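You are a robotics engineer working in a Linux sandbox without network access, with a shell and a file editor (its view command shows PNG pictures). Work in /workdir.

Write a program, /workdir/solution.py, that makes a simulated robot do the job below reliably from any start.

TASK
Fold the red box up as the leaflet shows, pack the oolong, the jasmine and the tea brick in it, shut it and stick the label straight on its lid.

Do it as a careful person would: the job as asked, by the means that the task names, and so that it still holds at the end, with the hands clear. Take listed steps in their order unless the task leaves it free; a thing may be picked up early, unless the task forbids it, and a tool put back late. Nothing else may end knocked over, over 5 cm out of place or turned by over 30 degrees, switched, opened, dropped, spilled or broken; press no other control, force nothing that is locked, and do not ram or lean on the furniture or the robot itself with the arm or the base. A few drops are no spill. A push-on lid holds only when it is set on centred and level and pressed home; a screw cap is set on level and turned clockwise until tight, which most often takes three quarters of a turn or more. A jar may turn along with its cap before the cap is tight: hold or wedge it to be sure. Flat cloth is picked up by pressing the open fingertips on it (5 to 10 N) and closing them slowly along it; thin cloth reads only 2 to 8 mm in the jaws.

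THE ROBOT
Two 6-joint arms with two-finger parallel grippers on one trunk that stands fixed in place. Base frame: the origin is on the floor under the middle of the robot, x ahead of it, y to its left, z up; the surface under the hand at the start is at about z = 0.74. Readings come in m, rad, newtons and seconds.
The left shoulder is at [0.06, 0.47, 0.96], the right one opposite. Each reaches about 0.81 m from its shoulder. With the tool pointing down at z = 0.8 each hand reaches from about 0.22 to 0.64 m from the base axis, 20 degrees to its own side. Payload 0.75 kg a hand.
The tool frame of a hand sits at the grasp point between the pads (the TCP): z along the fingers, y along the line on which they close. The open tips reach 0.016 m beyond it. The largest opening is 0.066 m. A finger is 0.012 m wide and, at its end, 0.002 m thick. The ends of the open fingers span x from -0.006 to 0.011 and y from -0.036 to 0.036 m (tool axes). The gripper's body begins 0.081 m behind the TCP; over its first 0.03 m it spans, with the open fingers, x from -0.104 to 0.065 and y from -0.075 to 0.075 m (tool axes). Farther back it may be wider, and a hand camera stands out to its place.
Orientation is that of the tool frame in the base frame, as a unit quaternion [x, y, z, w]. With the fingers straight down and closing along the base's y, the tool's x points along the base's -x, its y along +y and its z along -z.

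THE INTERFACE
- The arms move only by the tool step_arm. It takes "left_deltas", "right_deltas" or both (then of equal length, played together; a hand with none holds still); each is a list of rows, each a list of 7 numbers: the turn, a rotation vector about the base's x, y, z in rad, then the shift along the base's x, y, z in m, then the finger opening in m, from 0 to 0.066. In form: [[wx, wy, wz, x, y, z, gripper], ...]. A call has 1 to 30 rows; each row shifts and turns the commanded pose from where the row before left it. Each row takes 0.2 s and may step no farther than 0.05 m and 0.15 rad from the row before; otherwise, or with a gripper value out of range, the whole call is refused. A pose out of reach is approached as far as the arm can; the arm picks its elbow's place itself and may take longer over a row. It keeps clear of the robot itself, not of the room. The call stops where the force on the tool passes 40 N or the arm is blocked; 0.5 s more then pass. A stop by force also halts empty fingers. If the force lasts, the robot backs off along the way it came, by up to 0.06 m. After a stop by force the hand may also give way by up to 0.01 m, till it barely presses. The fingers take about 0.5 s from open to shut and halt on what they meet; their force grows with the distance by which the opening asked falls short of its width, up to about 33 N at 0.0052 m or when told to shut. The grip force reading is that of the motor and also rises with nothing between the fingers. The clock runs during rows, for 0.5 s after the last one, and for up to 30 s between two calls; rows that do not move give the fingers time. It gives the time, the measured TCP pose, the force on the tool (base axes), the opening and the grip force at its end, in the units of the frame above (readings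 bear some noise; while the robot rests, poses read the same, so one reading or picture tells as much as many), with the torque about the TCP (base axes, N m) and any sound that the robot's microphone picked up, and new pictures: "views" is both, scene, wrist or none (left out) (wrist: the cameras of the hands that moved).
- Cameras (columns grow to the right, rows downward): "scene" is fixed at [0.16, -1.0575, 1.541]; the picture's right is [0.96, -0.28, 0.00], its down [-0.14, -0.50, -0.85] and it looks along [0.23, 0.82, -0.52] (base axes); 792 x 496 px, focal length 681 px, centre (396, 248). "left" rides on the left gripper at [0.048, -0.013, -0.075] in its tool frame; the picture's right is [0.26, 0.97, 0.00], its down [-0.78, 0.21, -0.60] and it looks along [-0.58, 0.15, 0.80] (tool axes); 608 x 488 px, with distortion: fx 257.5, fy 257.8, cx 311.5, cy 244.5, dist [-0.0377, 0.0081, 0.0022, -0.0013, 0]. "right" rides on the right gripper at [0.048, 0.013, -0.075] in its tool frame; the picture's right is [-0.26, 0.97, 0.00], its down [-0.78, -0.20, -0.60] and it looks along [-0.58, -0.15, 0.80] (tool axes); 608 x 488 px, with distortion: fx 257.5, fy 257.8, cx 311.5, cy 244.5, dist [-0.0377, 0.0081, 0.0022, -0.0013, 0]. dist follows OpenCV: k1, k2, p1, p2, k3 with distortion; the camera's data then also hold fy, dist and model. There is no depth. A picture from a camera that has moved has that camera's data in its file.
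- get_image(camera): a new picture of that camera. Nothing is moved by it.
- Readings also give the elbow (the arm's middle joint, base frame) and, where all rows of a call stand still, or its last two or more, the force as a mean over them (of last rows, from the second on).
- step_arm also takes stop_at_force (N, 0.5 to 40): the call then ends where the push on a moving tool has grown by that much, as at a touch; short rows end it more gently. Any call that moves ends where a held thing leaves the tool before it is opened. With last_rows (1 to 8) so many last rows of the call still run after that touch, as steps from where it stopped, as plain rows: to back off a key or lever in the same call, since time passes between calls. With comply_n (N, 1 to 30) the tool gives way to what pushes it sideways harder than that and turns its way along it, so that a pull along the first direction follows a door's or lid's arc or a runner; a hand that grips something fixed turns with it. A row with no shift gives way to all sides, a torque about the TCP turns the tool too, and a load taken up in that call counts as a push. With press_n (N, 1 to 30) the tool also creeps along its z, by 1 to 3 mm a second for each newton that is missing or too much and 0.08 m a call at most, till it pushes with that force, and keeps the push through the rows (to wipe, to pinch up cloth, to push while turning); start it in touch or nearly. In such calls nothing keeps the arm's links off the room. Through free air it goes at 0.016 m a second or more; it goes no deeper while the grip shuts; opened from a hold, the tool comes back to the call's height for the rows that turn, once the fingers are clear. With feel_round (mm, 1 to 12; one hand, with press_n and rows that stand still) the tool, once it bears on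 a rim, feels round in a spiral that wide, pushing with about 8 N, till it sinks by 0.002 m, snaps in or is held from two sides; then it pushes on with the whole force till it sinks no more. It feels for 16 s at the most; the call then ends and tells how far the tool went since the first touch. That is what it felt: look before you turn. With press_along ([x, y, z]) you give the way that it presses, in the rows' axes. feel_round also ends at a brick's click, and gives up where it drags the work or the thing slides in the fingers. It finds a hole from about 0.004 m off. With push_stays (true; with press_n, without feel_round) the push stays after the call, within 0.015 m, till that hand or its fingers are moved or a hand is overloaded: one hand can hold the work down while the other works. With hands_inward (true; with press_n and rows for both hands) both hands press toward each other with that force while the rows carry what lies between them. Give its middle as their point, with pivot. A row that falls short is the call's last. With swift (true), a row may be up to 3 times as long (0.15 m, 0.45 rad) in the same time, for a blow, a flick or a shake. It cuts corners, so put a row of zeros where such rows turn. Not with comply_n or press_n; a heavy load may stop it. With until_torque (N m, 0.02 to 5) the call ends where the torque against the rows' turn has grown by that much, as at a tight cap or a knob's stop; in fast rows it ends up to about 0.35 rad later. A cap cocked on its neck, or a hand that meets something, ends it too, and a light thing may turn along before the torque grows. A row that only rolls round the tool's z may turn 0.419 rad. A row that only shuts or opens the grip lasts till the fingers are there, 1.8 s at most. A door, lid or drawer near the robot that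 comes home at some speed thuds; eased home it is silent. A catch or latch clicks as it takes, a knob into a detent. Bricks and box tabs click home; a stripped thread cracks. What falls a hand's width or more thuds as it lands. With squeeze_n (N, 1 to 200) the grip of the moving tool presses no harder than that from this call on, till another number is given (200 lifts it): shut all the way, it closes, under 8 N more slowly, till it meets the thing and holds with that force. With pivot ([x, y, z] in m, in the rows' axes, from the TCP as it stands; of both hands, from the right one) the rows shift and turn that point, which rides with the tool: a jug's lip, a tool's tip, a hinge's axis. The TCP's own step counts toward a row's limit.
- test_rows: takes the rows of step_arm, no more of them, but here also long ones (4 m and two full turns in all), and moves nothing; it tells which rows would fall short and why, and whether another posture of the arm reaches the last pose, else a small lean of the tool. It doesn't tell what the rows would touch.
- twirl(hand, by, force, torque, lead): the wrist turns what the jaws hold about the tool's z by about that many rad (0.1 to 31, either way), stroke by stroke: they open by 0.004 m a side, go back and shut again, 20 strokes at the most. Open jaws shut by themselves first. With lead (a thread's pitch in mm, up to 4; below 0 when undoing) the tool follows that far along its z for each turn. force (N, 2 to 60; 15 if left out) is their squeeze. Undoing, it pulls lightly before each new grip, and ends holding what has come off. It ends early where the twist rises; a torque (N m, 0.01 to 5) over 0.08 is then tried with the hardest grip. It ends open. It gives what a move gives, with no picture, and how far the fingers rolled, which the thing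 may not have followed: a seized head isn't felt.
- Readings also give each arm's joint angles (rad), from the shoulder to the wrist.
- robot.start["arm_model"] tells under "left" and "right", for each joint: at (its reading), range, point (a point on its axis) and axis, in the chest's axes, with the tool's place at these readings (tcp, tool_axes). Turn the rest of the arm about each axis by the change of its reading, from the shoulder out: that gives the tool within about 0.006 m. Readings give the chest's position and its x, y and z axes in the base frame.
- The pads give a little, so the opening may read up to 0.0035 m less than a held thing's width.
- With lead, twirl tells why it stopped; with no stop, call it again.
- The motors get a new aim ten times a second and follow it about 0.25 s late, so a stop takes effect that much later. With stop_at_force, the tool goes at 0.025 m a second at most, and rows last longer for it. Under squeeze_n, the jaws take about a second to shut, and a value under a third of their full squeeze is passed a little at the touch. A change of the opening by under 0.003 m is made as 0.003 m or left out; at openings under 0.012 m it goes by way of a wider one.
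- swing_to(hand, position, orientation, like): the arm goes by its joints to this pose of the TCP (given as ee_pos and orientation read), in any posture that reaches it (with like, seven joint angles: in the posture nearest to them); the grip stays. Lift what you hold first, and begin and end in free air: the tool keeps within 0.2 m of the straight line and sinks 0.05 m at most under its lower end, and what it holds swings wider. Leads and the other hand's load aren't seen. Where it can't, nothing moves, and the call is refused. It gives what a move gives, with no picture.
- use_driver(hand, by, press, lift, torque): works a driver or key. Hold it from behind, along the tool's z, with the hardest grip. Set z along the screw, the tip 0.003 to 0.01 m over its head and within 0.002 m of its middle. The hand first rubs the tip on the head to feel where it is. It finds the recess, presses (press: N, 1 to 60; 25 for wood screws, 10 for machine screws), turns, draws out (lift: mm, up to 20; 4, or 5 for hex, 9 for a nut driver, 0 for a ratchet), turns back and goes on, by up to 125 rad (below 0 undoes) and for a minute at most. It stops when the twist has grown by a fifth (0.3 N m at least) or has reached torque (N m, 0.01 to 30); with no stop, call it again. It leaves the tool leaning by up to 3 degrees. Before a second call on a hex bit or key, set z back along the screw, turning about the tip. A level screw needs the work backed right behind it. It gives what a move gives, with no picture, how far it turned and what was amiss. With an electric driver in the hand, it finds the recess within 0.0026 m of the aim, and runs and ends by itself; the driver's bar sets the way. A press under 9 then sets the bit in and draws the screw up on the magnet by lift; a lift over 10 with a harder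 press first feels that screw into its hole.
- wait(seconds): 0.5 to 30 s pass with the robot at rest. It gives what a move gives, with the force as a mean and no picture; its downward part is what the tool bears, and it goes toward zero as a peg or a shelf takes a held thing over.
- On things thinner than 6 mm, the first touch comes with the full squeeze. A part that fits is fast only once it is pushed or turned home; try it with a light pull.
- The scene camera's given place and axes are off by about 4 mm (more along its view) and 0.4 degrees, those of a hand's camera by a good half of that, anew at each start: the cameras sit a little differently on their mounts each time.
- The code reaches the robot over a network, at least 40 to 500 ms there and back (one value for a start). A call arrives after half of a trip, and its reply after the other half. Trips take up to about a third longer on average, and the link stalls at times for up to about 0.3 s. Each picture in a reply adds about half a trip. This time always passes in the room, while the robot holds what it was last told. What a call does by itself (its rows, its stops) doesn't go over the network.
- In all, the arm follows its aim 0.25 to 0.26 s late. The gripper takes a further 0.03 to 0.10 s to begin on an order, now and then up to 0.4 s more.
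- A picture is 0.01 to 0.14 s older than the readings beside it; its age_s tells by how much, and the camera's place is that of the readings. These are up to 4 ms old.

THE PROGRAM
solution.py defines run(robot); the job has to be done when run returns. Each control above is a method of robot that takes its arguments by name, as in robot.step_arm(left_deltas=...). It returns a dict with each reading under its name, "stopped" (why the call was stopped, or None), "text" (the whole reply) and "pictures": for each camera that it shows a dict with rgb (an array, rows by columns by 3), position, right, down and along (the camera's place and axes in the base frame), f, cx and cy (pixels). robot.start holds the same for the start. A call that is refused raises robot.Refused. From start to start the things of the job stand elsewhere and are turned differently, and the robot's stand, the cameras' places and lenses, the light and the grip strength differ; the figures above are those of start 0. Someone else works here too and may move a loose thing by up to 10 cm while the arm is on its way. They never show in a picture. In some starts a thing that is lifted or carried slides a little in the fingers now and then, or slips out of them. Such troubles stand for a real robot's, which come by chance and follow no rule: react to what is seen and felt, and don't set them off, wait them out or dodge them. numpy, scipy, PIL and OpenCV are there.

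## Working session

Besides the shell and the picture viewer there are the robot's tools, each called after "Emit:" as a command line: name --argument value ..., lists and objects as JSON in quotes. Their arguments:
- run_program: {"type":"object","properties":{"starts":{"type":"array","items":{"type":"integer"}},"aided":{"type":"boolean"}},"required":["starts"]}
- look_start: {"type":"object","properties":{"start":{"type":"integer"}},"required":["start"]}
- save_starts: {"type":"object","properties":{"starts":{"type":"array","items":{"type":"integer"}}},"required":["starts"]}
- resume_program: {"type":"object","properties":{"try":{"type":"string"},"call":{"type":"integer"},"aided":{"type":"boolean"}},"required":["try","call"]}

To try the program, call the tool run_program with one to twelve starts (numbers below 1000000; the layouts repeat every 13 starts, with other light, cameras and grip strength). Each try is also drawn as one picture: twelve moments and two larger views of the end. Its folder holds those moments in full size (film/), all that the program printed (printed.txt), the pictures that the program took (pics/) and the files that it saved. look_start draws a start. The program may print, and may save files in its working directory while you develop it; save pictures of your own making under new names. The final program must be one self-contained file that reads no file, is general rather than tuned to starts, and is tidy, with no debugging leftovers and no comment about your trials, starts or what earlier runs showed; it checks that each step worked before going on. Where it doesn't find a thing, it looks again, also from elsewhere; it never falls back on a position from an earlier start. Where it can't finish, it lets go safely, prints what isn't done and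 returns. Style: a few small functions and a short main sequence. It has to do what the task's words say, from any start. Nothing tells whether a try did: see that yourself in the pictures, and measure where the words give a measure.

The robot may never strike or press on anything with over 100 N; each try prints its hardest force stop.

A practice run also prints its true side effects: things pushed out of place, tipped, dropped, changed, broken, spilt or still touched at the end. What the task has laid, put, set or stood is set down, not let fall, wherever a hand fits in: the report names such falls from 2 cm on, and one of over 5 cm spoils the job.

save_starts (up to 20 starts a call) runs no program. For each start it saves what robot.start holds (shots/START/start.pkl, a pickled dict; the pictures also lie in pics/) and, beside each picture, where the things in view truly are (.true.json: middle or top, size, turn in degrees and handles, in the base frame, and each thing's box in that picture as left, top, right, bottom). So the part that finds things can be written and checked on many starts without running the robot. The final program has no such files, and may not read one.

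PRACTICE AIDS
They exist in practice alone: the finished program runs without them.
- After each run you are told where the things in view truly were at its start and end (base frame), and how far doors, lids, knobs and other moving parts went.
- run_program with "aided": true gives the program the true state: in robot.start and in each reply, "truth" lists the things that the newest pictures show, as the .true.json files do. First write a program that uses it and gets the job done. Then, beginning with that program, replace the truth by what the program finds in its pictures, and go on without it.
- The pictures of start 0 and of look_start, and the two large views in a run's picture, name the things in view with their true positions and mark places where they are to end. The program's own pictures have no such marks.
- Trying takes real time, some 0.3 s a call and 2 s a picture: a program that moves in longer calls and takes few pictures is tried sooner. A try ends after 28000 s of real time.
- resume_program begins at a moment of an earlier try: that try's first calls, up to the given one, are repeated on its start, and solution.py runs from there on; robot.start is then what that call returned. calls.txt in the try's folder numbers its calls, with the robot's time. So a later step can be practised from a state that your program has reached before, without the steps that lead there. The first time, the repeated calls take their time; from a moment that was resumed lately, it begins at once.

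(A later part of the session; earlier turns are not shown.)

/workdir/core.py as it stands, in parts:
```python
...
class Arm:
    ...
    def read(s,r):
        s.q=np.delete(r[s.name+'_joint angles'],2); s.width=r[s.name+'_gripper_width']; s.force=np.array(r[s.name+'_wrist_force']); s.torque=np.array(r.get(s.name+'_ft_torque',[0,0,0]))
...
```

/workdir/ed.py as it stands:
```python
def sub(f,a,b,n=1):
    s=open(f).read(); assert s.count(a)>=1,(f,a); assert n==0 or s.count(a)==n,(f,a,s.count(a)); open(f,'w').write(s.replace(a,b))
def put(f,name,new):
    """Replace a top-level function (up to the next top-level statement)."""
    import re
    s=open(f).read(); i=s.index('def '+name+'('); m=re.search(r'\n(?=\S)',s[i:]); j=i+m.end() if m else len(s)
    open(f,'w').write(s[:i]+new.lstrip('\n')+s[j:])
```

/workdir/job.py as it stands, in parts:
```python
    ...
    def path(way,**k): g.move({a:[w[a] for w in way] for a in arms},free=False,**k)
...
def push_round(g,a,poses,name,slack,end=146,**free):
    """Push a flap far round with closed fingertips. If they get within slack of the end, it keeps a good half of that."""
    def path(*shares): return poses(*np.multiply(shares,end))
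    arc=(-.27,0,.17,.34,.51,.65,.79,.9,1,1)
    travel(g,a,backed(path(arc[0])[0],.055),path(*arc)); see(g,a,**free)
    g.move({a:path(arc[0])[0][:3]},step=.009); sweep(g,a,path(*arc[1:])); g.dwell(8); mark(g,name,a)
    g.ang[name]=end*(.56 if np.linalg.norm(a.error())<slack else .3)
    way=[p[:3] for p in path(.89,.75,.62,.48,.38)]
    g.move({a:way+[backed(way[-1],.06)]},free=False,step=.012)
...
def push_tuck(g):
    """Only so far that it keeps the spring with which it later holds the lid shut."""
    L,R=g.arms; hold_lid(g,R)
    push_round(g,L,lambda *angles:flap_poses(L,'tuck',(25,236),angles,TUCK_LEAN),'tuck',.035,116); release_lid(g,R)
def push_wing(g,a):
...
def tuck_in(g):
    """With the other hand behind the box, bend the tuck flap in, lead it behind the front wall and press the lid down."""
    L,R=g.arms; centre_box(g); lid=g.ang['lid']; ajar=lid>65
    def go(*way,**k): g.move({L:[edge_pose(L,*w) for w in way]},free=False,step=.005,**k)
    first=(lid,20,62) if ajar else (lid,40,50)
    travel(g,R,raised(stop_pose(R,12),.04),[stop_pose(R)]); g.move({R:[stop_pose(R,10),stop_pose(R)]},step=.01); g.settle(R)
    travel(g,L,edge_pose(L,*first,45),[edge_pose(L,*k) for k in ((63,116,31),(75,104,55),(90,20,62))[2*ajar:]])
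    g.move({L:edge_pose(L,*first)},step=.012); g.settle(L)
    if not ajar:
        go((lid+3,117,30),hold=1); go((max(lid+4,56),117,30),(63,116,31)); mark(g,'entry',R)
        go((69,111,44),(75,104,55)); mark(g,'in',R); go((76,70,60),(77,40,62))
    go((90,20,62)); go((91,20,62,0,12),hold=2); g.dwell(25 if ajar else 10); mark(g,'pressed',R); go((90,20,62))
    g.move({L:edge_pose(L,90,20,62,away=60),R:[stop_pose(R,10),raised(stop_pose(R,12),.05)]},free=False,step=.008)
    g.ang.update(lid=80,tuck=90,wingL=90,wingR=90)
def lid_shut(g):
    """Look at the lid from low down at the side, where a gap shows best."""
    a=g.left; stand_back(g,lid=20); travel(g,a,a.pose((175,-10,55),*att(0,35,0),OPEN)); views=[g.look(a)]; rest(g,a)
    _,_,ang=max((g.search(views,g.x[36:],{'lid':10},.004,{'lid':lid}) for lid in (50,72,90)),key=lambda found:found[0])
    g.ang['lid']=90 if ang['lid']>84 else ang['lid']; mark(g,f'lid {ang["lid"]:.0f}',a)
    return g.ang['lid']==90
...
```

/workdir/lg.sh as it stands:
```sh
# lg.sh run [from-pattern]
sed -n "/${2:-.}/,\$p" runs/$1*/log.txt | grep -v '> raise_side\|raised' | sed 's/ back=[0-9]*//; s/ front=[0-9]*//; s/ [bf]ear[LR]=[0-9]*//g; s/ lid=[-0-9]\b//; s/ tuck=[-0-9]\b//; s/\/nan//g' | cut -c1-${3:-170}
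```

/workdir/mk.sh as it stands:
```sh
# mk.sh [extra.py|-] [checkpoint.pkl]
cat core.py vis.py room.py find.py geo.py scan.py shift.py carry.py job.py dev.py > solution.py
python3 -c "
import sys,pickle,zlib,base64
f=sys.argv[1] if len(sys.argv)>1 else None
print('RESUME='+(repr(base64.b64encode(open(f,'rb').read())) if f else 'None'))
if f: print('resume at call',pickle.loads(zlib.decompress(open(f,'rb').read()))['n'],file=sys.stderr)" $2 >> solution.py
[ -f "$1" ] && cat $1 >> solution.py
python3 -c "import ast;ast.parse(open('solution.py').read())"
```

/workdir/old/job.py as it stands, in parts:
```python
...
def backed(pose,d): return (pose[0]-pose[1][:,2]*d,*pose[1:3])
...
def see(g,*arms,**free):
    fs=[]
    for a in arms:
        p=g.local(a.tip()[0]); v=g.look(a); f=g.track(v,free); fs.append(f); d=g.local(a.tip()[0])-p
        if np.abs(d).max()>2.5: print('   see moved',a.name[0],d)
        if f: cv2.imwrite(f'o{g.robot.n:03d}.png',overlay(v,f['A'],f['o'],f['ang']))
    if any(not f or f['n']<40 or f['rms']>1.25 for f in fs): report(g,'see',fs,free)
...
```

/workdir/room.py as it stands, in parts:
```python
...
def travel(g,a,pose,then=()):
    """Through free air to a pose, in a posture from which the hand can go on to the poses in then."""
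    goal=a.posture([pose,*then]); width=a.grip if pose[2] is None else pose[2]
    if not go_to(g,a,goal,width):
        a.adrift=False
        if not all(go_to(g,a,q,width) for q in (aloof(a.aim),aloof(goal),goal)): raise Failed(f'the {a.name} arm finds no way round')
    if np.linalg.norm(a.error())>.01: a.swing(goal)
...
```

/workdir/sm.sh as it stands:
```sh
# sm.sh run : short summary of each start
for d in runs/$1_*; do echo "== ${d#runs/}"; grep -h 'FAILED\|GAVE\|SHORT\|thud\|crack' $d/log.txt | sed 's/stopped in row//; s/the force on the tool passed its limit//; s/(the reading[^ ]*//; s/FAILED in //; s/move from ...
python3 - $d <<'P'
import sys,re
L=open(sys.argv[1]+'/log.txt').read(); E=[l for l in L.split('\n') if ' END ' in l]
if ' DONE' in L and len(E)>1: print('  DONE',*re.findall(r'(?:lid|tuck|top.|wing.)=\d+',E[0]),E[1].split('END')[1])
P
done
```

Emit:
resume_program --try "runs/101_start64" --call 338 --aided true

```text
start 64: the program ran to its end; ended at 513 s after 0 calls; force stops 1, the hardest at 40 N; side effects: gift box left side is still touched; picture: runs/102_start64/film.png
truly, at the start (base frame, m): red box middle [0.42, -0.083, 0.741], turned -19.0 degrees; oolong middle [0.26, 0.246, 0.758], turned -57.0 degrees; red box inside top [0.421, -0.079, 0.743], turned -19.0 degrees; jasmine middle [0.515, 0.357, 0.758], turned -169.0 degrees; tea brick middle [0.478, 0.233, 0.751], turned 32.0 degrees; label middle [0.432, -0.377, 0.815], turned -62.0 degrees; red box tuck flap middle [0.494, 0.129, 0.741], turned to -0.0 degrees (shut 90.0, open 0.0); red box left front ear middle [0.289, -0.117, 0.741], turned to -0.0 degrees (shut 90.0, open 0.0); red box left lid wing middle [0.376, 0.095, 0.741], turned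 to 0.0 degrees (shut 90.0, open 0.0); red box front wall middle [0.395, -0.155, 0.741], turned to 0.0 degrees (shut 90.0, open 0.0); red box left outer wall middle [0.308, -0.044, 0.741], turned to -0.0 degrees (shut 90.0, open 0.0); red box left wall top middle [0.28, -0.034, 0.741], turned to -0.0 degrees (shut 90.0, open 0.0); red box lid middle [0.47, 0.062, 0.741], turned to -0.0 degrees (shut 90.0, open 0.0); red box left inner wall middle [0.254, -0.025, 0.741], turned to 0.0 degrees (shut 90.0, open 0.0); red box left back ear middle [0.339, 0.026, 0.741], turned to 0.0 degrees (shut 90.0, open 0.0); red box back wall middle [0.445, -0.01, 0.741], turned to -0.0 degrees (shut 90.0, open 0.0)
truly, at the end (base frame, m): red box middle [0.372, 0.022, 0.742], turned -86.0 degrees; oolong middle [0.316, 0.458, 0.758], turned -58.0 degrees; red box inside top [0.376, 0.023, 0.743], turned -86.0 degrees; jasmine middle [0.548, 0.388, 0.758], turned -169.0 degrees; tea brick middle [0.467, 0.457, 0.751], turned 30.0 degrees; label middle [0.432, -0.377, 0.815], turned -62.0 degrees; red box left outer wall middle [0.364, 0.141, 0.742], turned to -0.0 degrees (shut 90.0, open 0.0); red box right outer wall middle [0.38, -0.096, 0.742], turned to 0.4 degrees (shut 90.0, open 0.0); red box right back ear middle [0.455, -0.085, 0.742], turned to 0.9 degrees (shut 90.0, open 0.0); red box right wall top middle [0.381, -0.125, 0.742], turned to -0.0 degrees (shut 90.0, open 0.0); red box left back ear middle [0.44, 0.137, 0.751], turned to 24.0 degrees (shut 90.0, open 0.0); red box right inner wall middle [0.383, -0.152, 0.75], turned to 18.5 degrees (shut 90.0, open 0.0); red box left front ear middle [0.299, 0.126, 0.765], turned to 37.4 degrees (shut 90.0, open 0.0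); red box right front ear middle [0.307, -0.094, 0.753], turned to 0.4 degrees (shut 90.0, open 0.0); red box back wall middle [0.449, 0.027, 0.742], turned to 0.0 degrees (shut 90.0, open 0.0); red box right lid wing middle [0.531, -0.068, 0.742], turned to 0.5 degrees (shut 90.0, open 0.0)
truly, parts that move: red box tuck flap turns from 90 (shut) to 0 (open) degrees: -0 at the start, -0 to 0.4 on the way, 0.3 at the end; red box left front ear turns from 90 (shut) to 0 (open) degrees: -0 at the start, -0 to 52.7 on the way, 37.4 at the end; red box left lid wing turns from 90 (shut) to 0 (open) degrees: 0 at the start, 0 to 0.4 on the way, 0.3 at the end; red box front wall turns from 90 (shut) to 0 (open) degrees: 0 at the start, 0 to 52.8 on the way, 28.4 at the end; red box left outer wall turns from 90 (shut) to 0 (open) degrees: -0 at the start, -0.7 to 0.2 on the way, -0 at the end; red box left wall top turns from 90 (shut) to 0 (open) degrees: -0 at the start, -0 to 7.1 on the way, 1.3 at the end; red box lid turns from 90 (shut) to 0 (open) degrees: -0 at the start, -0 to 0.1 on the way, -0 at the end; red box left inner wall turns from 90 (shut) to 0 (open) degrees: 0 at the start, 0 to 39.2 on the way, 18.4 at the end
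t: 513.3
left_ee_pos: [0.3863, 0.1552, 0.7602]
left_orientation: [0.002, 0.997, -0.058, 0.04]
left_wrist_force: [-0.4, 0.2, -0.4]
left_ft_torque: [-0.17, -0.16, 0.03]
left_gripper_width: 0.0
left_finger_force: 0.0
left_joint angles: [0.754, 0.597, 0.0, 1.778, 0.054, 0.628, 0.709]
left_elbow: [0.2189, 0.3212, 1.1749]
right_ee_pos: [0.4075, -0.0819, 0.7694]
right_orientation: [-0.028, 0.99, 0.098, 0.097]
right_wrist_force: [-1.5, -1.6, -0.5]
right_ft_torque: [0.05, -0.1, 0.05]
right_gripper_width: 0.0
right_finger_force: 17.4
right_joint angles: [0.843, 0.688, 0.0, 1.58, -0.009, 0.597, 0.792]
right_elbow: [0.2168, -0.2939, 1.1541]
left joints allow a turn about the tool's z of: [3.665, -2.269]
right joints allow a turn about the tool's z of: [2.269, -3.84]
chest position: [0.0001, -0.0001, 0.96]
chest axes: [[1.0, 0.0, 0.0], [0.0, 1.0, 0.0], [0.0, 0.0, 1.0]]
stops so far: 1, the hardest at
```

```bash
cd /workdir && sed -i "s/if ' DONE' in L and len(E)>1: print('  DONE',\*re.findall(r'(?:lid|tuck|top.|wing.)=\\\\d+',E\[0\]),E\[1\].split('END')\[1\])/if ' DONE' in L: print('  DONE',*re.findall(r'(?:lid|tuck|wing.)=-?\\\\d+',E[0]),E[-1].split('END')[1][:150])/" sm.sh && tail -4 sm.sh | head -2 | cut -c1-200; sh mk.sh - runs/101_start66/ck_6.pkl
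```

```text
L=open(sys.argv[1]+'/log.txt').read(); E=[l for l in L.split('\n') if ' END ' in l]
if ' DONE' in L: print('  DONE',*re.findall(r'(?:lid|tuck|wing.)=-?\d+',E[0]),E[-1].split('END')[1][:150])
resume at call 534
```

Emit:
resume_program --try "runs/101_start66" --call 534 --aided true

```text
start 66: the program ran to its end; ended at 1483 s after 318 calls; force stops 0; side effects: none; picture: runs/103_start66/film.png
truly, at the start (base frame, m): red box middle [0.383, 0.007, 0.741], turned -121.0 degrees; oolong middle [0.57, 0.262, 0.758], turned 23.0 degrees; red box inside top [0.386, 0.005, 0.743], turned -121.0 degrees; jasmine middle [0.295, 0.227, 0.758], turned -103.0 degrees; tea brick middle [0.479, 0.314, 0.751], turned -87.0 degrees; label middle [0.41, -0.326, 0.815], turned -105.0 degrees; red box left front ear middle [0.376, 0.142, 0.741], turned to -0.0 degrees (shut 90.0, open 0.0); red box right front ear middle [0.26, -0.05, 0.741], turned to -0.0 degrees (shut 90.0, open 0.0); red box left wall top middle [0.459, 0.133, 0.741], turned to -0.0 degrees (shut 90.0, open 0.0); red box right outer wall middle [0.321, -0.095, 0.741], turned to -0.0 degrees (shut 90.0, open 0.0); red box left inner wall middle [0.474, 0.157, 0.741], turned to 0.0 degrees (shut 90.0, open 0.0); red box left outer wall middle [0.444, 0.109, 0.741], turned to -0.0 degrees (shut 90.0, open 0.0); red box right wall top middle [0.306, -0.12, 0.741], turned to -0.0 degrees (shut 90.0, open 0.0); red box right inner wall middle [0.291, -0.144, 0.741], turned to 0.0 degrees (shut 90.0, open 0.0); red box front wall middle [0.317, 0.047, 0.741], turned to 0.0 degrees (shut 90.0, open 0.0); red box right back ear middle [0.389, -0.128, 0.741], turned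 to 0.0 degrees (shut 90.0, open 0.0)
truly, at the end (base frame, m): label middle [0.35, 0.035, 0.792], turned -90.0 degrees; red box left wall top middle [0.35, 0.147, 0.792], turned to 91.9 degrees (shut 90.0, open 0.0); red box right wall top middle [0.35, -0.034, 0.792], turned to 91.4 degrees (shut 90.0, open 0.0); red box left outer wall middle [0.35, 0.15, 0.767], turned to 89.4 degrees (shut 90.0, open 0.0); red box left lid wing middle [0.351, 0.136, 0.772], turned to 97.9 degrees (shut 90.0, open 0.0); red box left inner wall middle [0.35, 0.143, 0.768], turned to 87.3 degrees (shut 90.0, open 0.0); red box right outer wall middle [0.35, -0.037, 0.767], turned to 89.4 degrees (shut 90.0, open 0.0); red box right lid wing middle [0.351, -0.023, 0.772], turned to 98.7 degrees (shut 90.0, open 0.0); red box right inner wall middle [0.35, -0.03, 0.768], turned to 87.8 degrees (shut 90.0, open 0.0); red box lid middle [0.351, 0.056, 0.79], turned to 91.5 degrees (shut 90.0, open 0.0); red box front wall middle [0.298, 0.056, 0.767], turned to 89.3 degrees (shut 90.0, open 0.0); red box tuck flap middle [0.302, 0.056, 0.766], turned to 88.0 degrees (shut 90.0, open 0.0); red box back wall middle [0.401, 0.057, 0.767], turned to 91.2 degrees (shut 90.0, open 0.0); label feeder middle [0.468, -0.341, 0.777], turned -105.0 degrees
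truly, parts that move: red box left front ear turns from 90 (shut) to 0 (open) degrees: -0 at the start, -22.8 to 166.8 on the way, 89.4 at the end; red box right front ear turns from 90 (shut) to 0 (open) degrees: -0 at the start, -9.4 to 154.3 on the way, 89.4 at the end; red box left wall top turns from 90 (shut) to 0 (open) degrees: -0 at the start, -0 to 95.4 on the way, 91.9 at the end; red box right outer wall turns from 90 (shut) to 0 (open) degrees: -0 at the start, -0.3 to 90.6 on the way, 89.4 at the end; red box left inner wall turns from 90 (shut) to 0 (open) degrees: 0 at the start, 0 to 135.3 on the way, 87.3 at the end; red box left outer wall turns from 90 (shut) to 0 (open) degrees: -0 at the start, -0.3 to 90.8 on the way, 89.4 at the end; red box right wall top turns from 90 (shut) to 0 (open) degrees: -0 at the start, -0 to 95.5 on the way, 91.4 at the end; red box right inner wall turns from 90 (shut) to 0 (open) degrees: 0 at the start, 0 to 136.6 on the way, 87.8 at the end
849 DONE
```

```bash
cd /workdir; sh lg.sh 103_start66 "STEP 6" 150 | sed 's/ inner[LR]=[0-9]*//g; s/ top[LR]=[0-9]*//g' | grep -v "centre_box\|label \|grasp"
```

```text
534 STEP 6 packing the tea
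537   fit 0.97 box(362 57 -95) err(7 -2 -1)
539   look oolong 1 (450 470 0) (6 1 758 12 0)
553   look oolong 1 (349 15 -180) (3 -1 761 -56 0)
556   fit 0.98 box(360 54 -93) err(3 -1 -1)
558   look jasmine 0 (323 480 0) (7 0 758 -103 0)
573   look jasmine 6 (387 45 -180) (3 -3 761 173 0)
576   fit 0.97 box(360 54 -93) err(4 -1 -1)
578   look tea brick None (551 431 90) (-35 -86 751 -90 0)
578  > seek left tea brick
582   look tea brick 97 (595 517 90) (9 0 751 -90 0)
585   fit 0.97 box(360 54 -93) err(4 -0 -1)
587   look tea brick 2 (593 518 90) (7 1 751 -90 0)
593 STOPPED stopped in row 6 (left hand): the held thing left the tool; the commanded pose is now the measured one
593 FAILED in move from convey : stopped in row 6 (left hand): the held thing left the tool; the commanded pose is now the  l(-392 139 25)e(0 0 0)w0.0
593  > back_off left
600   fit 0.80 box(360 54 -93) err(5 -2 -1)
600  > seek left tea brick
604   look tea brick 43 (550 472 70) (9 1 751 -108 0)
607   fit 0.97 box(360 54 -93) err(3 -0 -1)
609   look tea brick 2 (548 472 74) (7 1 751 -108 0)
622   in place 0.74 box(358 60 -95) err(5 -6 1)
623   look tea brick 6 (369 104 -188) (5 -1 754 174 0)
628   fit 0.78 box(358 60 -95) err(5 -3 0)
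628 STEP 7 folding the flaps of the lid
628  > push_tuck
630   see 0.72 r box(358 60 -95) err(5 4 -0)
638   fit 0.62 box(356 60 -95) err(6 -1 8)
638   see 0.63 l box(356 60 -95) err(6 -1 8)
650  * tuck tuck=116 box(353 59 -93) err(9 -0 6) l(-24 21 143)e(1 3 1)w0.0 r(69 39 87)e(-1 -4 -1)w1.9
657   fit 0.76 box(352 59 -89) err(5 -4 0) !tuck=65/68
657    search {'wingL': 0} 0.759 ()
657    search {'wingL': 0} 0.759 ()
657    search {'wingR': 0} 0.759 ()
657    search {'wingR': 0} 0.759 ()
657  > push_wing left
680  * wingL tuck=67 wingL=146 box(352 59 -89) err(2 -2 -1) l(-55 27 117)e(2 -1 1)w0.0
690   fit 0.73 box(352 59 -89) err(4 -3 -0) !tuck=66/64
690    search {'wingL': 0} 0.669 ()
690    search {'wingL': 81.76} 0.728 ()
690    search {'wingR': 0} 0.728 ()
690    search {'wingR': 0} 0.728 ()
690  > push_wing right
710  * wingR tuck=66 wingL=86 wingR=145 box(352 61 -89) err(4 -8 -1) r(57 29 118)e(0 1 2)w0.0
719   fit 0.73 box(352 60 -90) err(2 -3 0) !tuck=66/64
719    search {'wingL': 0} 0.675 ()
719    search {'wingL': 81.76} 0.733 ()
719    search {'wingR': 0} 0.658 ()
719    search {'wingR': 81.76} 0.733 ()
719 STEP 8 shutting the lid
719  > crease_lid
730  * pinched  l(-65 47 123)e(-1 -1 -0)w11.2 r(65 48 121)e(1 1 -2)w10.3
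734  * 72 wingL=162 wingR=166 box(348 60 -87) err(6 -3 -3) l(-66 -16 72)e(-2 3 2)w10.9 r(65 -13 75)e(1 5 4)w10.0
740   fit 0.74 lid=30 box(350 60 -89) err(4 -4 -0) !tuck=66/64
740  > tuck_in
754  * entry lid=64 tuck=111 wingR=99 box(351 59 -89) err(3 -3 -0) l(14 -30 80)e(2 -4 1)w30.0 r(12 61 42)e(0 5 4)w0.0
756  * in lid=74 tuck=102 wingR=99 box(351 59 -89) err(3 -3 -0) l(15 -34 71)e(3 -1 4)w29.0 r(12 61 42)e(0 5 4)w0.0
761  * pressed lid=91 wingR=99 box(348 59 -90) err(6 -3 1) l(12 -51 39)e(0 -1 2)w64.0 r(11 59 43)e(-1 2 5)w0.0
768   fit 0.74 lid=89 box(348 59 -90) err(4 -2 -0)
771    search {'lid': 50} 0.892 (88)
771    search {'lid': 72} 0.918 (90)
771    search {'lid': 90} 0.925 (90)
772  * lid 90 wingL=98 wingR=99 box(348 59 -90) err(4 -2 -0) 
845   fit 0.67 lid=90 box(350 56 -90) err(5 -3 -0)
848    search {'lid': 50} 0.871 (88)
848    search {'lid': 72} 0.898 (90)
848    search {'lid': 90} 0.904 (90)
849  * lid 90 wingL=98 wingR=99 box(350 56 -90) err(5 -3 -0) 
849 DONE
852 END lid=92 outerL=89 outerR=89 tuck=88 wingL=98 wingR=99 box(350 56 -90) err(5 -3 -0)
852 END oolon(44 -12 21 37 0) jasmi(6 26 21 -93 0) tea b(-46 1 14 -90 0) label(21 -0 52 0 3)
```

```bash
cd /workdir && cat > e4.py <<'E'
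exec(open('ed.py').read())
sub('job.py',"travel(g,a,backed(path(arc[0])[0],.055),path(*arc)); see(g,a,**free)","travel(g,a,backed(path(arc[0])[0],.055),path(*arc))\n    if name!='tuck': see(g,a,**free)")
sub('job.py',"'tuck',.035,116)","'tuck',.035,120)")
sub('job.py',"go((lid+3,117,30),hold=1); go((max(lid+4,56),117,30),(63,116,31))","go((lid+3,120,30),hold=1); go((max(lid+4,56),120,30),(63,119,31))")
sub('job.py',"go((69,111,44),(75,104,55))","go((69,114,44),(75,106,55))")
sub('job.py',"((63,116,31),(75,104,55),(90,20,62))","((63,119,31),(75,106,55),(90,20,62))")
sub('job.py',"for lid in (50,72,90))","for lid in (50,70,90))")
E
python3 e4.py && sh mk.sh
```

```text
(no output)
```

Emit:
run_program --starts '[76,77,78,79,80,81,82,83,84,85,86,87]' --aided true

```text
start 76: the program ran to its end; ended at 1684 s after 809 calls; force stops 0; side effects: none; picture: runs/104_start76/film.png
truly, at the start (base frame, m): red box middle [0.38, -0.067, 0.741], turned 26.0 degrees; oolong middle [0.306, 0.324, 0.758], turned 20.0 degrees; red box inside top [0.379, -0.064, 0.743], turned 26.0 degrees; jasmine middle [0.475, 0.331, 0.758], turned 146.0 degrees; tea brick middle [0.558, 0.226, 0.751], turned -18.0 degrees; label middle [0.585, -0.353, 0.815], turned -51.0 degrees; red box left outer wall middle [0.274, -0.12, 0.741], turned to -0.0 degrees (shut 90.0, open 0.0); red box tuck flap middle [0.281, 0.133, 0.741], turned to -0.0 degrees (shut 90.0, open 0.0); red box front wall middle [0.415, -0.136, 0.741], turned to 0.0 degrees (shut 90.0, open 0.0); red box back wall middle [0.346, 0.002, 0.741], turned to -0.0 degrees (shut 90.0, open 0.0); red box right lid wing middle [0.402, 0.115, 0.741], turned to 0.0 degrees (shut 90.0, open 0.0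); red box left front ear middle [0.314, -0.185, 0.741], turned to -0.0 degrees (shut 90.0, open 0.0); red box left back ear middle [0.246, -0.05, 0.741], turned to 0.0 degrees (shut 90.0, open 0.0); red box left wall top middle [0.248, -0.133, 0.741], turned to -0.0 degrees (shut 90.0, open 0.0); red box left inner wall middle [0.223, -0.146, 0.741], turned to -0.0 degrees (shut 90.0, open 0.0); red box lid middle [0.312, 0.069, 0.741], turned to -0.0 degrees (shut 90.0, open 0.0)
truly, at the end (base frame, m): label middle [0.357, 0.019, 0.792], turned -95.0 degrees; red box left wall top middle [0.368, 0.128, 0.792], turned to 92.2 degrees (shut 90.0, open 0.0); red box right wall top middle [0.352, -0.051, 0.792], turned to 92.0 degrees (shut 90.0, open 0.0); red box left outer wall middle [0.368, 0.132, 0.767], turned to 89.5 degrees (shut 90.0, open 0.0); red box left lid wing middle [0.367, 0.117, 0.772], turned to 99.1 degrees (shut 90.0, open 0.0); red box left inner wall middle [0.367, 0.125, 0.768], turned to 87.0 degrees (shut 90.0, open 0.0); red box right outer wall middle [0.352, -0.055, 0.767], turned to 89.4 degrees (shut 90.0, open 0.0); red box right lid wing middle [0.354, -0.041, 0.772], turned to 98.4 degrees (shut 90.0, open 0.0); red box right inner wall middle [0.353, -0.048, 0.768], turned to 87.2 degrees (shut 90.0, open 0.0); red box lid middle [0.36, 0.038, 0.79], turned to 91.5 degrees (shut 90.0, open 0.0); red box front wall middle [0.308, 0.043, 0.767], turned to 89.3 degrees (shut 90.0, open 0.0); red box tuck flap middle [0.311, 0.043, 0.766], turned to 88.0 degrees (shut 90.0, open 0.0); red box back wall middle [0.411, 0.034, 0.767], turned to 91.2 degrees (shut 90.0, open 0.0); label feeder middle [0.632, -0.315, 0.777], turned -51.0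 degrees
truly, parts that move: red box left outer wall turns from 90 (shut) to 0 (open) degrees: -0 at the start, -0.3 to 90.6 on the way, 89.5 at the end; red box tuck flap turns from 90 (shut) to 0 (open) degrees: -0 at the start, -0 to 121.2 on the way, 88 at the end; red box front wall turns from 90 (shut) to 0 (open) degrees: 0 at the start, 0 to 143.5 on the way, 89.3 at the end; red box back wall turns from 90 (shut) to 0 (open) degrees: -0 at the start, -0.2 to 142.7 on the way, 91.2 at the end; red box right lid wing turns from 90 (shut) to 0 (open) degrees: 0 at the start, -1 to 165.4 on the way, 98.4 at the end; red box left front ear turns from 90 (shut) to 0 (open) degrees: -0 at the start, -21.6 to 152 on the way, 89.4 at the end; red box left back ear turns from 90 (shut) to 0 (open) degrees: 0 at the start, -24.6 to 151.7 on the way, 89.4 at the end; red box left wall top turns from 90 (shut) to 0 (open) degrees: -0 at the start, -0.2 to 95.4 on the way, 92.2 at the end
806 DONE

start 77: the program ran to its end; ended at 1514 s after 795 calls; force stops 0; side effects: none; picture: runs/104_start77/film.png
truly, at the start (base frame, m): red box middle [0.42, -0.083, 0.741], turned -19.0 degrees; oolong middle [0.26, 0.246, 0.758], turned -57.0 degrees; red box inside top [0.421, -0.079, 0.743], turned -19.0 degrees; jasmine middle [0.515, 0.357, 0.758], turned -169.0 degrees; tea brick middle [0.478, 0.233, 0.751], turned 32.0 degrees; label middle [0.432, -0.377, 0.815], turned -62.0 degrees; red box left lid wing middle [0.376, 0.095, 0.741], turned to 0.0 degrees (shut 90.0, open 0.0); red box tuck flap middle [0.494, 0.129, 0.741], turned to -0.0 degrees (shut 90.0, open 0.0); red box lid middle [0.47, 0.062, 0.741], turned to -0.0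 degrees (shut 90.0, open 0.0); red box left front ear middle [0.289, -0.117, 0.741], turned to -0.0 degrees (shut 90.0, open 0.0); red box left back ear middle [0.339, 0.026, 0.741], turned to 0.0 degrees (shut 90.0, open 0.0); red box front wall middle [0.395, -0.155, 0.741], turned to 0.0 degrees (shut 90.0, open 0.0); red box left outer wall middle [0.308, -0.044, 0.741], turned to -0.0 degrees (shut 90.0, open 0.0); red box left wall top middle [0.28, -0.034, 0.741], turned to -0.0 degrees (shut 90.0, open 0.0); red box left inner wall middle [0.254, -0.025, 0.741], turned to 0.0 degrees (shut 90.0, open 0.0); red box back wall middle [0.445, -0.01, 0.741], turned to -0.0 degrees (shut 90.0, open 0.0)
truly, at the end (base frame, m): label middle [0.345, 0.005, 0.792], turned -96.0 degrees; red box right wall top middle [0.341, -0.067, 0.792], turned to 91.9 degrees (shut 90.0, open 0.0); red box left wall top middle [0.359, 0.113, 0.792], turned to 92.0 degrees (shut 90.0, open 0.0); red box left outer wall middle [0.359, 0.116, 0.767], turned to 89.4 degrees (shut 90.0, open 0.0); red box right outer wall middle [0.341, -0.07, 0.767], turned to 89.4 degrees (shut 90.0, open 0.0); red box right lid wing middle [0.343, -0.056, 0.772], turned to 97.8 degrees (shut 90.0, open 0.0); red box left inner wall middle [0.359, 0.109, 0.768], turned to 87.2 degrees (shut 90.0, open 0.0); red box left lid wing middle [0.358, 0.102, 0.772], turned to 98.2 degrees (shut 90.0, open 0.0); red box right inner wall middle [0.342, -0.063, 0.768], turned to 87.3 degrees (shut 90.0, open 0.0); red box lid middle [0.351, 0.023, 0.79], turned to 91.5 degrees (shut 90.0, open 0.0); red box front wall middle [0.299, 0.028, 0.767], turned to 89.3 degrees (shut 90.0, open 0.0); red box tuck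 flap middle [0.302, 0.028, 0.766], turned to 88.0 degrees (shut 90.0, open 0.0); red box back wall middle [0.401, 0.018, 0.767], turned to 91.2 degrees (shut 90.0, open 0.0); label feeder middle [0.485, -0.349, 0.777], turned -62.0 degrees
truly, parts that move: red box left lid wing turns from 90 (shut) to 0 (open) degrees: 0 at the start, 0 to 165.9 on the way, 98.2 at the end; red box tuck flap turns from 90 (shut) to 0 (open) degrees: -0 at the start, -0 to 124.4 on the way, 88 at the end; red box lid turns from 90 (shut) to 0 (open) degrees: -0 at the start, -1 to 91.5 on the way, 91.5 at the end; red box left front ear turns from 90 (shut) to 0 (open) degrees: -0 at the start, -22.4 to 159.5 on the way, 89.4 at the end; red box left back ear turns from 90 (shut) to 0 (open) degrees: 0 at the start, -24.6 to 149.1 on the way, 89.4 at the end; red box front wall turns from 90 (shut) to 0 (open) degrees: 0 at the start, 0 to 143.4 on the way, 89.3 at the end; red box left outer wall turns from 90 (shut) to 0 (open) degrees: -0 at the start, -0.3 to 90.6 on the way, 89.4 at the end; red box left wall top turns from 90 (shut) to 0 (open) degrees: -0 at the start, -0 to 95.3 on the way, 92 at the end
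792 DONE

start 78: the program ran to its end; ended at 1672 s after 837 calls; force stops 0; side effects: none; picture: runs/104_start78/film.png
truly, at the start (base frame, m): red box middle [0.391, -0.052, 0.741], turned -78.0 degrees; oolong middle [0.426, 0.23, 0.758], turned -20.0 degrees; red box inside top [0.395, -0.051, 0.743], turned -78.0 degrees; jasmine middle [0.458, 0.33, 0.758], turned -70.0 degrees; tea brick middle [0.56, 0.278, 0.751], turned -103.0 degrees; label middle [0.614, -0.353, 0.815], turned -59.0 degrees; red box left inner wall middle [0.353, 0.12, 0.741], turned to 0.0 degrees (shut 90.0, open 0.0); red box left wall top middle [0.359, 0.093, 0.741], turned to -0.0 degrees (shut 90.0, open 0.0); red box left outer wall middle [0.365, 0.064, 0.741], turned to -0.0 degrees (shut 90.0, open 0.0); red box left back ear middle [0.441, 0.074, 0.741], turned to 0.0 degrees (shut 90.0, open 0.0); red box right front ear middle [0.341, -0.178, 0.741], turned to -0.0 degrees (shut 90.0, open 0.0); red box left front ear middle [0.293, 0.041, 0.741], turned to -0.0 degrees (shut 90.0, open 0.0); red box front wall middle [0.316, -0.068, 0.741], turned to 0.0 degrees (shut 90.0, open 0.0); red box left lid wing middle [0.519, 0.079, 0.741], turned to 0.0 degrees (shut 90.0, open 0.0); red box right outer wall middle [0.417, -0.168, 0.741], turned to -0.0 degrees (shut 90.0, open 0.0); red box right wall top middle [0.423, -0.196, 0.741], turned to -0.0 degrees (shut 90.0, open 0.0)
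truly, at the end (base frame, m): label middle [0.367, 0.003, 0.792], turned -95.0 degrees; red box right wall top middle [0.361, -0.067, 0.792], turned to 92.8 degrees (shut 90.0, open 0.0); red box left wall top middle [0.377, 0.113, 0.792], turned to 92.1 degrees (shut 90.0, open 0.0); red box right outer wall middle [0.36, -0.07, 0.767], turned to 89.5 degrees (shut 90.0, open 0.0); red box right lid wing middle [0.362, -0.058, 0.772], turned to 92.1 degrees (shut 90.0, open 0.0); red box right inner wall middle [0.361, -0.063, 0.767], turned to 86.4 degrees (shut 90.0, open 0.0); red box left outer wall middle [0.377, 0.116, 0.767], turned to 89.5 degrees (shut 90.0, open 0.0); red box left inner wall middle [0.377, 0.109, 0.768], turned to 87.1 degrees (shut 90.0, open 0.0); red box left lid wing middle [0.377, 0.102, 0.772], turned to 99.0 degrees (shut 90.0, open 0.0); red box lid middle [0.369, 0.023, 0.79], turned to 91.5 degrees (shut 90.0, open 0.0); red box front wall middle [0.317, 0.027, 0.767], turned to 89.3 degrees (shut 90.0, open 0.0); red box tuck flap middle [0.32, 0.027, 0.766], turned to 88.0 degrees (shut 90.0, open 0.0); red box back wall middle [0.42, 0.018, 0.767], turned to 91.2 degrees (shut 90.0, open 0.0); leaflet middle [0.728, 0.103, 0.873], turned -84.0 degrees; label feeder middle [0.665, -0.322, 0.777], turned -59.0 degrees
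truly, parts that move: red box left inner wall turns from 90 (shut) to 0 (open) degrees: 0 at the start, 0 to 137.6 on the way, 87.1 at the end; red box left wall top turns from 90 (shut) to 0 (open) degrees: -0 at the start, -0 to 95.3 on the way, 92.1 at the end; red box left outer wall turns from 90 (shut) to 0 (open) degrees: -0 at the start, -0.3 to 90.6 on the way, 89.5 at the end; red box left back ear turns from 90 (shut) to 0 (open) degrees: 0 at the start, -24.3 to 147.9 on the way, 89.4 at the end; red box right front ear turns from 90 (shut) to 0 (open) degrees: -0 at the start, -9.4 to 149.1 on the way, 89.4 at the end; red box left front ear turns from 90 (shut) to 0 (open) degrees: -0 at the start, -23.6 to 156.9 on the way, 89.4 at the end; red box front wall turns from 90 (shut) to 0 (open) degrees: 0 at the start, 0 to 144 on the way, 89.3 at the end; red box left lid wing turns from 90 (shut) to 0 (open) degrees: 0 at the start, 0 to 165.8 on the way, 99 at the end
834 DONE

start 79: the program ran to its end; ended at 1169 s after 584 calls; force stops 1, the hardest at 40 N; side effects: gift box is still touched; gift box left inner is still touched; gift box front is still touched; picture: runs/104_start79/film.png
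truly, at the start (base frame, m): red box middle [0.383, 0.007, 0.741], turned -121.0 degrees; oolong middle [0.57, 0.262, 0.758], turned 23.0 degrees; red box inside top [0.386, 0.005, 0.743], turned -121.0 degrees; jasmine middle [0.295, 0.227, 0.758], turned -103.0 degrees; tea brick middle [0.479, 0.314, 0.751], turned -87.0 degrees; label middle [0.41, -0.326, 0.815], turned -105.0 degrees; red box right outer wall middle [0.321, -0.095, 0.741], turned to -0.0 degrees (shut 90.0, open 0.0); red box right wall top middle [0.306, -0.12, 0.741], turned to -0.0 degrees (shut 90.0, open 0.0); red box right back ear middle [0.389, -0.128, 0.741], turned to 0.0 degrees (shut 90.0, open 0.0); red box right front ear middle [0.26, -0.05, 0.741], turned to -0.0 degrees (shut 90.0, open 0.0); red box back wall middle [0.449, -0.033, 0.741], turned to -0.0 degrees (shut 90.0, open 0.0); red box right inner wall middle [0.291, -0.144, 0.741], turned to 0.0 degrees (shut 90.0, open 0.0); red box front wall middle [0.317, 0.047, 0.741], turned to 0.0 degrees (shut 90.0, open 0.0); red box left front ear middle [0.376, 0.142, 0.741], turned to -0.0 degrees (shut 90.0, open 0.0); red box right lid wing middle [0.462, -0.158, 0.741], turned to 0.0 degrees (shut 90.0, open 0.0); red box left inner wall middle [0.474, 0.157, 0.741], turned to 0.0 degrees (shut 90.0, open 0.0)
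truly, at the end (base frame, m): red box middle [0.248, -0.122, 0.975], turned 167.0 degrees; red box inside top [0.248, -0.126, 0.976], turned 167.0 degrees; tea brick middle [0.546, 0.43, 0.751], turned -90.0 degrees; label middle [0.41, -0.326, 0.815], turned -105.0 degrees; red box left front ear middle [0.331, -0.114, 0.924], turned to 89.4 degrees (shut 90.0, open 0.0); red box left inner wall middle [0.32, -0.142, 0.924], turned to 91.6 degrees (shut 90.0, open 0.0); red box left outer wall middle [0.324, -0.143, 0.919], turned to 89.5 degrees (shut 90.0, open 0.0); red box left wall top middle [0.34, -0.15, 0.937], turned to 89.1 degrees (shut 90.0, open 0.0); red box left back ear middle [0.311, -0.17, 0.918], turned to 89.4 degrees (shut 90.0, open 0.0); red box front wall middle [0.283, -0.08, 0.996], turned to 87.7 degrees (shut 90.0, open 0.0); red box back wall middle [0.25, -0.178, 0.987], turned to 89.8 degrees (shut 90.0, open 0.0); red box left lid wing middle [0.366, -0.217, 0.957], turned to -1.3 degrees (shut 90.0, open 0.0); red box lid middle [0.303, -0.202, 1.034], turned to -1.5 degrees (shut 90.0, open 0.0); red box right outer wall middle [0.209, -0.116, 1.064], turned to 89.4 degrees (shut 90.0, open 0.0); label feeder middle [0.468, -0.341, 0.777], turned -105.0 degrees
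truly, parts that move: red box right outer wall turns from 90 (shut) to 0 (open) degrees: -0 at the start, -0.3 to 90.6 on the way, 89.4 at the end; red box right wall top turns from 90 (shut) to 0 (open) degrees: -0 at the start, -2.7 to 95.5 on the way, 93.3 at the end; red box right back ear turns from 90 (shut) to 0 (open) degrees: 0 at the start, -1.1 to 154.4 on the way, 89.4 at the end; red box right front ear turns from 90 (shut) to 0 (open) degrees: -0 at the start, -9.1 to 153.7 on the way, 89.4 at the end; red box back wall turns from 90 (shut) to 0 (open) degrees: -0 at the start, -0 to 141.9 on the way, 89.8 at the end; red box right inner wall turns from 90 (shut) to 0 (open) degrees: 0 at the start, 0 to 136.3 on the way, 86.1 at the end; red box front wall turns from 90 (shut) to 0 (open) degrees: 0 at the start, 0 to 143.8 on the way, 87.7 at the end; red box left front ear turns from 90 (shut) to 0 (open) degrees: -0 at the start, -22.3 to 152.4 on the way, 89.4 at the end
581 GAVE UP Failed('the box is not to be seen') ['persist:1348', 'stand_ba

start 80: the program ran to its end; ended at 1502 s after 836 calls; force stops 0; side effects: none; picture: runs/104_start80/film.png
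truly, at the start (base frame, m): red box middle [0.394, 0.049, 0.741], turned -100.0 degrees; oolong middle [0.266, 0.235, 0.758], turned 122.0 degrees; red box inside top [0.398, 0.048, 0.743], turned -100.0 degrees; jasmine middle [0.618, 0.382, 0.758], turned 112.0 degrees; tea brick middle [0.508, 0.286, 0.751], turned 75.0 degrees; label middle [0.549, -0.314, 0.815], turned -105.0 degrees; red box left inner wall middle [0.424, 0.222, 0.741], turned to 0.0 degrees (shut 90.0, open 0.0); red box right outer wall middle [0.374, -0.069, 0.741], turned to -0.0 degrees (shut 90.0, open 0.0); red box right front ear middle [0.3, -0.049, 0.741], turned to -0.0 degrees (shut 90.0, open 0.0); red box left wall top middle [0.419, 0.194, 0.741], turned to -0.0 degrees (shut 90.0, open 0.0); red box right wall top middle [0.369, -0.097, 0.741], turned to -0.0 degrees (shut 90.0, open 0.0); red box right inner wall middle [0.364, -0.125, 0.741], turned to 0.0 degrees (shut 90.0, open 0.0); red box left outer wall middle [0.414, 0.166, 0.741], turned to -0.0 degrees (shut 90.0, open 0.0); red box right back ear middle [0.449, -0.075, 0.741], turned to 0.0 degrees (shut 90.0, open 0.0); red box left front ear middle [0.338, 0.172, 0.741], turned to -0.0 degrees (shut 90.0, open 0.0); red box front wall middle [0.318, 0.062, 0.741], turned to 0.0 degrees (shut 90.0, open 0.0)
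truly, at the end (base frame, m): red box middle [0.362, 0.028, 0.741], turned -96.0 degrees; label middle [0.36, 0.005, 0.792], turned -97.0 degrees; red box left wall top middle [0.372, 0.118, 0.792], turned to 91.9 degrees (shut 90.0, open 0.0); red box right wall top middle [0.353, -0.061, 0.792], turned to 91.2 degrees (shut 90.0, open 0.0); red box left outer wall middle [0.372, 0.121, 0.767], turned to 89.5 degrees (shut 90.0, open 0.0); red box right outer wall middle [0.353, -0.065, 0.767], turned to 89.4 degrees (shut 90.0, open 0.0); red box left lid wing middle [0.371, 0.107, 0.772], turned to 99.1 degrees (shut 90.0, open 0.0); red box left inner wall middle [0.371, 0.114, 0.768], turned to 87.3 degrees (shut 90.0, open 0.0); red box right lid wing middle [0.355, -0.051, 0.772], turned to 98.3 degrees (shut 90.0, open 0.0); red box right inner wall middle [0.353, -0.057, 0.768], turned to 87.9 degrees (shut 90.0, open 0.0); red box lid middle [0.363, 0.028, 0.79], turned to 91.5 degrees (shut 90.0, open 0.0); red box front wall middle [0.311, 0.034, 0.767], turned to 89.3 degrees (shut 90.0, open 0.0); red box tuck flap middle [0.314, 0.033, 0.766], turned to 88.0 degrees (shut 90.0, open 0.0); red box back wall middle [0.413, 0.023, 0.767], turned to 91.2 degrees (shut 90.0, open 0.0); label feeder middle [0.607, -0.33, 0.777], turned -105.0 degrees
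truly, parts that move: red box left inner wall turns from 90 (shut) to 0 (open) degrees: 0 at the start, 0 to 138 on the way, 87.3 at the end; red box right outer wall turns from 90 (shut) to 0 (open) degrees: -0 at the start, -0.3 to 90.6 on the way, 89.4 at the end; red box right front ear turns from 90 (shut) to 0 (open) degrees: -0 at the start, -7.9 to 159.2 on the way, 89.4 at the end; red box left wall top turns from 90 (shut) to 0 (open) degrees: -0 at the start, -0.1 to 95.4 on the way, 91.9 at the end; red box right wall top turns from 90 (shut) to 0 (open) degrees: -0 at the start, -0.5 to 95.8 on the way, 91.2 at the end; red box right inner wall turns from 90 (shut) to 0 (open) degrees: 0 at the start, 0 to 137.7 on the way, 87.9 at the end; red box left outer wall turns from 90 (shut) to 0 (open) degrees: -0 at the start, -0.3 to 90.7 on the way, 89.5 at the end; red box right back ear turns from 90 (shut) to 0 (open) degrees: 0 at the start, -1.1 to 145.2 on the way, 89.4 at the end
833 DONE

start 81: the program ran to its end; ended at 1588 s after 852 calls; force stops 0; side effects: none; picture: runs/104_start81/film.png
truly, at the start (base frame, m): red box middle [0.354, 0.047, 0.741], turned -114.0 degrees; oolong middle [0.264, 0.317, 0.758], turned 71.0 degrees; red box inside top [0.358, 0.045, 0.743], turned -114.0 degrees; jasmine middle [0.382, 0.312, 0.758], turned 47.0 degrees; tea brick middle [0.524, 0.263, 0.751], turned 8.0 degrees; label middle [0.46, -0.384, 0.815], turned -61.0 degrees; red box right back ear middle [0.379, -0.086, 0.741], turned to 0.0 degrees (shut 90.0, open 0.0); red box right outer wall middle [0.307, -0.062, 0.741], turned to -0.0 degrees (shut 90.0, open 0.0); red box right wall top middle [0.295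, -0.089, 0.741], turned to -0.0 degrees (shut 90.0, open 0.0); red box back wall middle [0.425, 0.016, 0.741], turned to -0.0 degrees (shut 90.0, open 0.0); red box right inner wall middle [0.284, -0.114, 0.741], turned to 0.0 degrees (shut 90.0, open 0.0); red box right front ear middle [0.24, -0.026, 0.741], turned to -0.0 degrees (shut 90.0, open 0.0); red box left inner wall middle [0.425, 0.208, 0.741], turned to 0.0 degrees (shut 90.0, open 0.0); red box right lid wing middle [0.455, -0.107, 0.741], turned to 0.0 degrees (shut 90.0, open 0.0); red box left front ear middle [0.33, 0.18, 0.741], turned to -0.0 degrees (shut 90.0, open 0.0); red box left wall top middle [0.414, 0.182, 0.741], turned to -0.0 degrees (shut 90.0, open 0.0)
truly, at the end (base frame, m): red box middle [0.354, 0.024, 0.741], turned -90.0 degrees; oolong middle [0.34, -0.018, 0.761], turned -11.0 degrees; red box inside top [0.358, 0.024, 0.743], turned -90.0 degrees; jasmine middle [0.449, 0.438, 0.758], turned 43.0 degrees; tea brick middle [0.554, 0.379, 0.751], turned 30.0 degrees; label middle [0.46, -0.384, 0.815], turned -61.0 degrees; red box right lid wing middle [0.406, -0.076, 0.843], turned to 0.1 degrees (shut 90.0, open 0.0); red box right wall top middle [0.355, -0.066, 0.792], turned to 92.6 degrees (shut 90.0, open 0.0); red box right outer wall middle [0.355, -0.07, 0.767], turned to 89.4 degrees (shut 90.0, open 0.0); red box right inner wall middle [0.355, -0.062, 0.767], turned to 86.6 degrees (shut 90.0, open 0.0); red box tuck flap middle [0.405, 0.024, 0.914], turned to 0.0 degrees (shut 90.0, open 0.0); red box lid middle [0.406, 0.024, 0.842], turned to 0.6 degrees (shut 90.0, open 0.0); red box front wall middle [0.303, 0.024, 0.767], turned to 89.3 degrees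 (shut 90.0, open 0.0); red box back wall middle [0.406, 0.024, 0.767], turned to 89.8 degrees (shut 90.0, open 0.0); red box left wall top middle [0.354, 0.114, 0.792], turned to 93.4 degrees (shut 90.0, open 0.0); red box left lid wing middle [0.405, 0.124, 0.843], turned to 0.1 degrees (shut 90.0, open 0.0)
truly, parts that move: red box right back ear turns from 90 (shut) to 0 (open) degrees: 0 at the start, -1.2 to 152.5 on the way, 89.4 at the end; red box right outer wall turns from 90 (shut) to 0 (open) degrees: -0 at the start, -0.3 to 90.6 on the way, 89.4 at the end; red box right wall top turns from 90 (shut) to 0 (open) degrees: -0 at the start, -0 to 93.3 on the way, 92.6 at the end; red box back wall turns from 90 (shut) to 0 (open) degrees: -0 at the start, -0.1 to 142.1 on the way, 89.8 at the end; red box right inner wall turns from 90 (shut) to 0 (open) degrees: 0 at the start, 0 to 136 on the way, 86.6 at the end; red box right front ear turns from 90 (shut) to 0 (open) degrees: -0 at the start, -8.2 to 161.3 on the way, 89.4 at the end; red box left inner wall turns from 90 (shut) to 0 (open) degrees: 0 at the start, 0 to 138.7 on the way, 85.8 at the end; red box right lid wing turns from 90 (shut) to 0 (open) degrees: 0 at the start, 0 to 0.2 on the way, 0.1 at the end
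849 GAVE UP Failed('the jasmine does not go into the box') ['persist:1349'

start 82: the program ran to its end; ended at 1941 s after 1322 calls; force stops 0; side effects: none; picture: runs/104_start82/film.png
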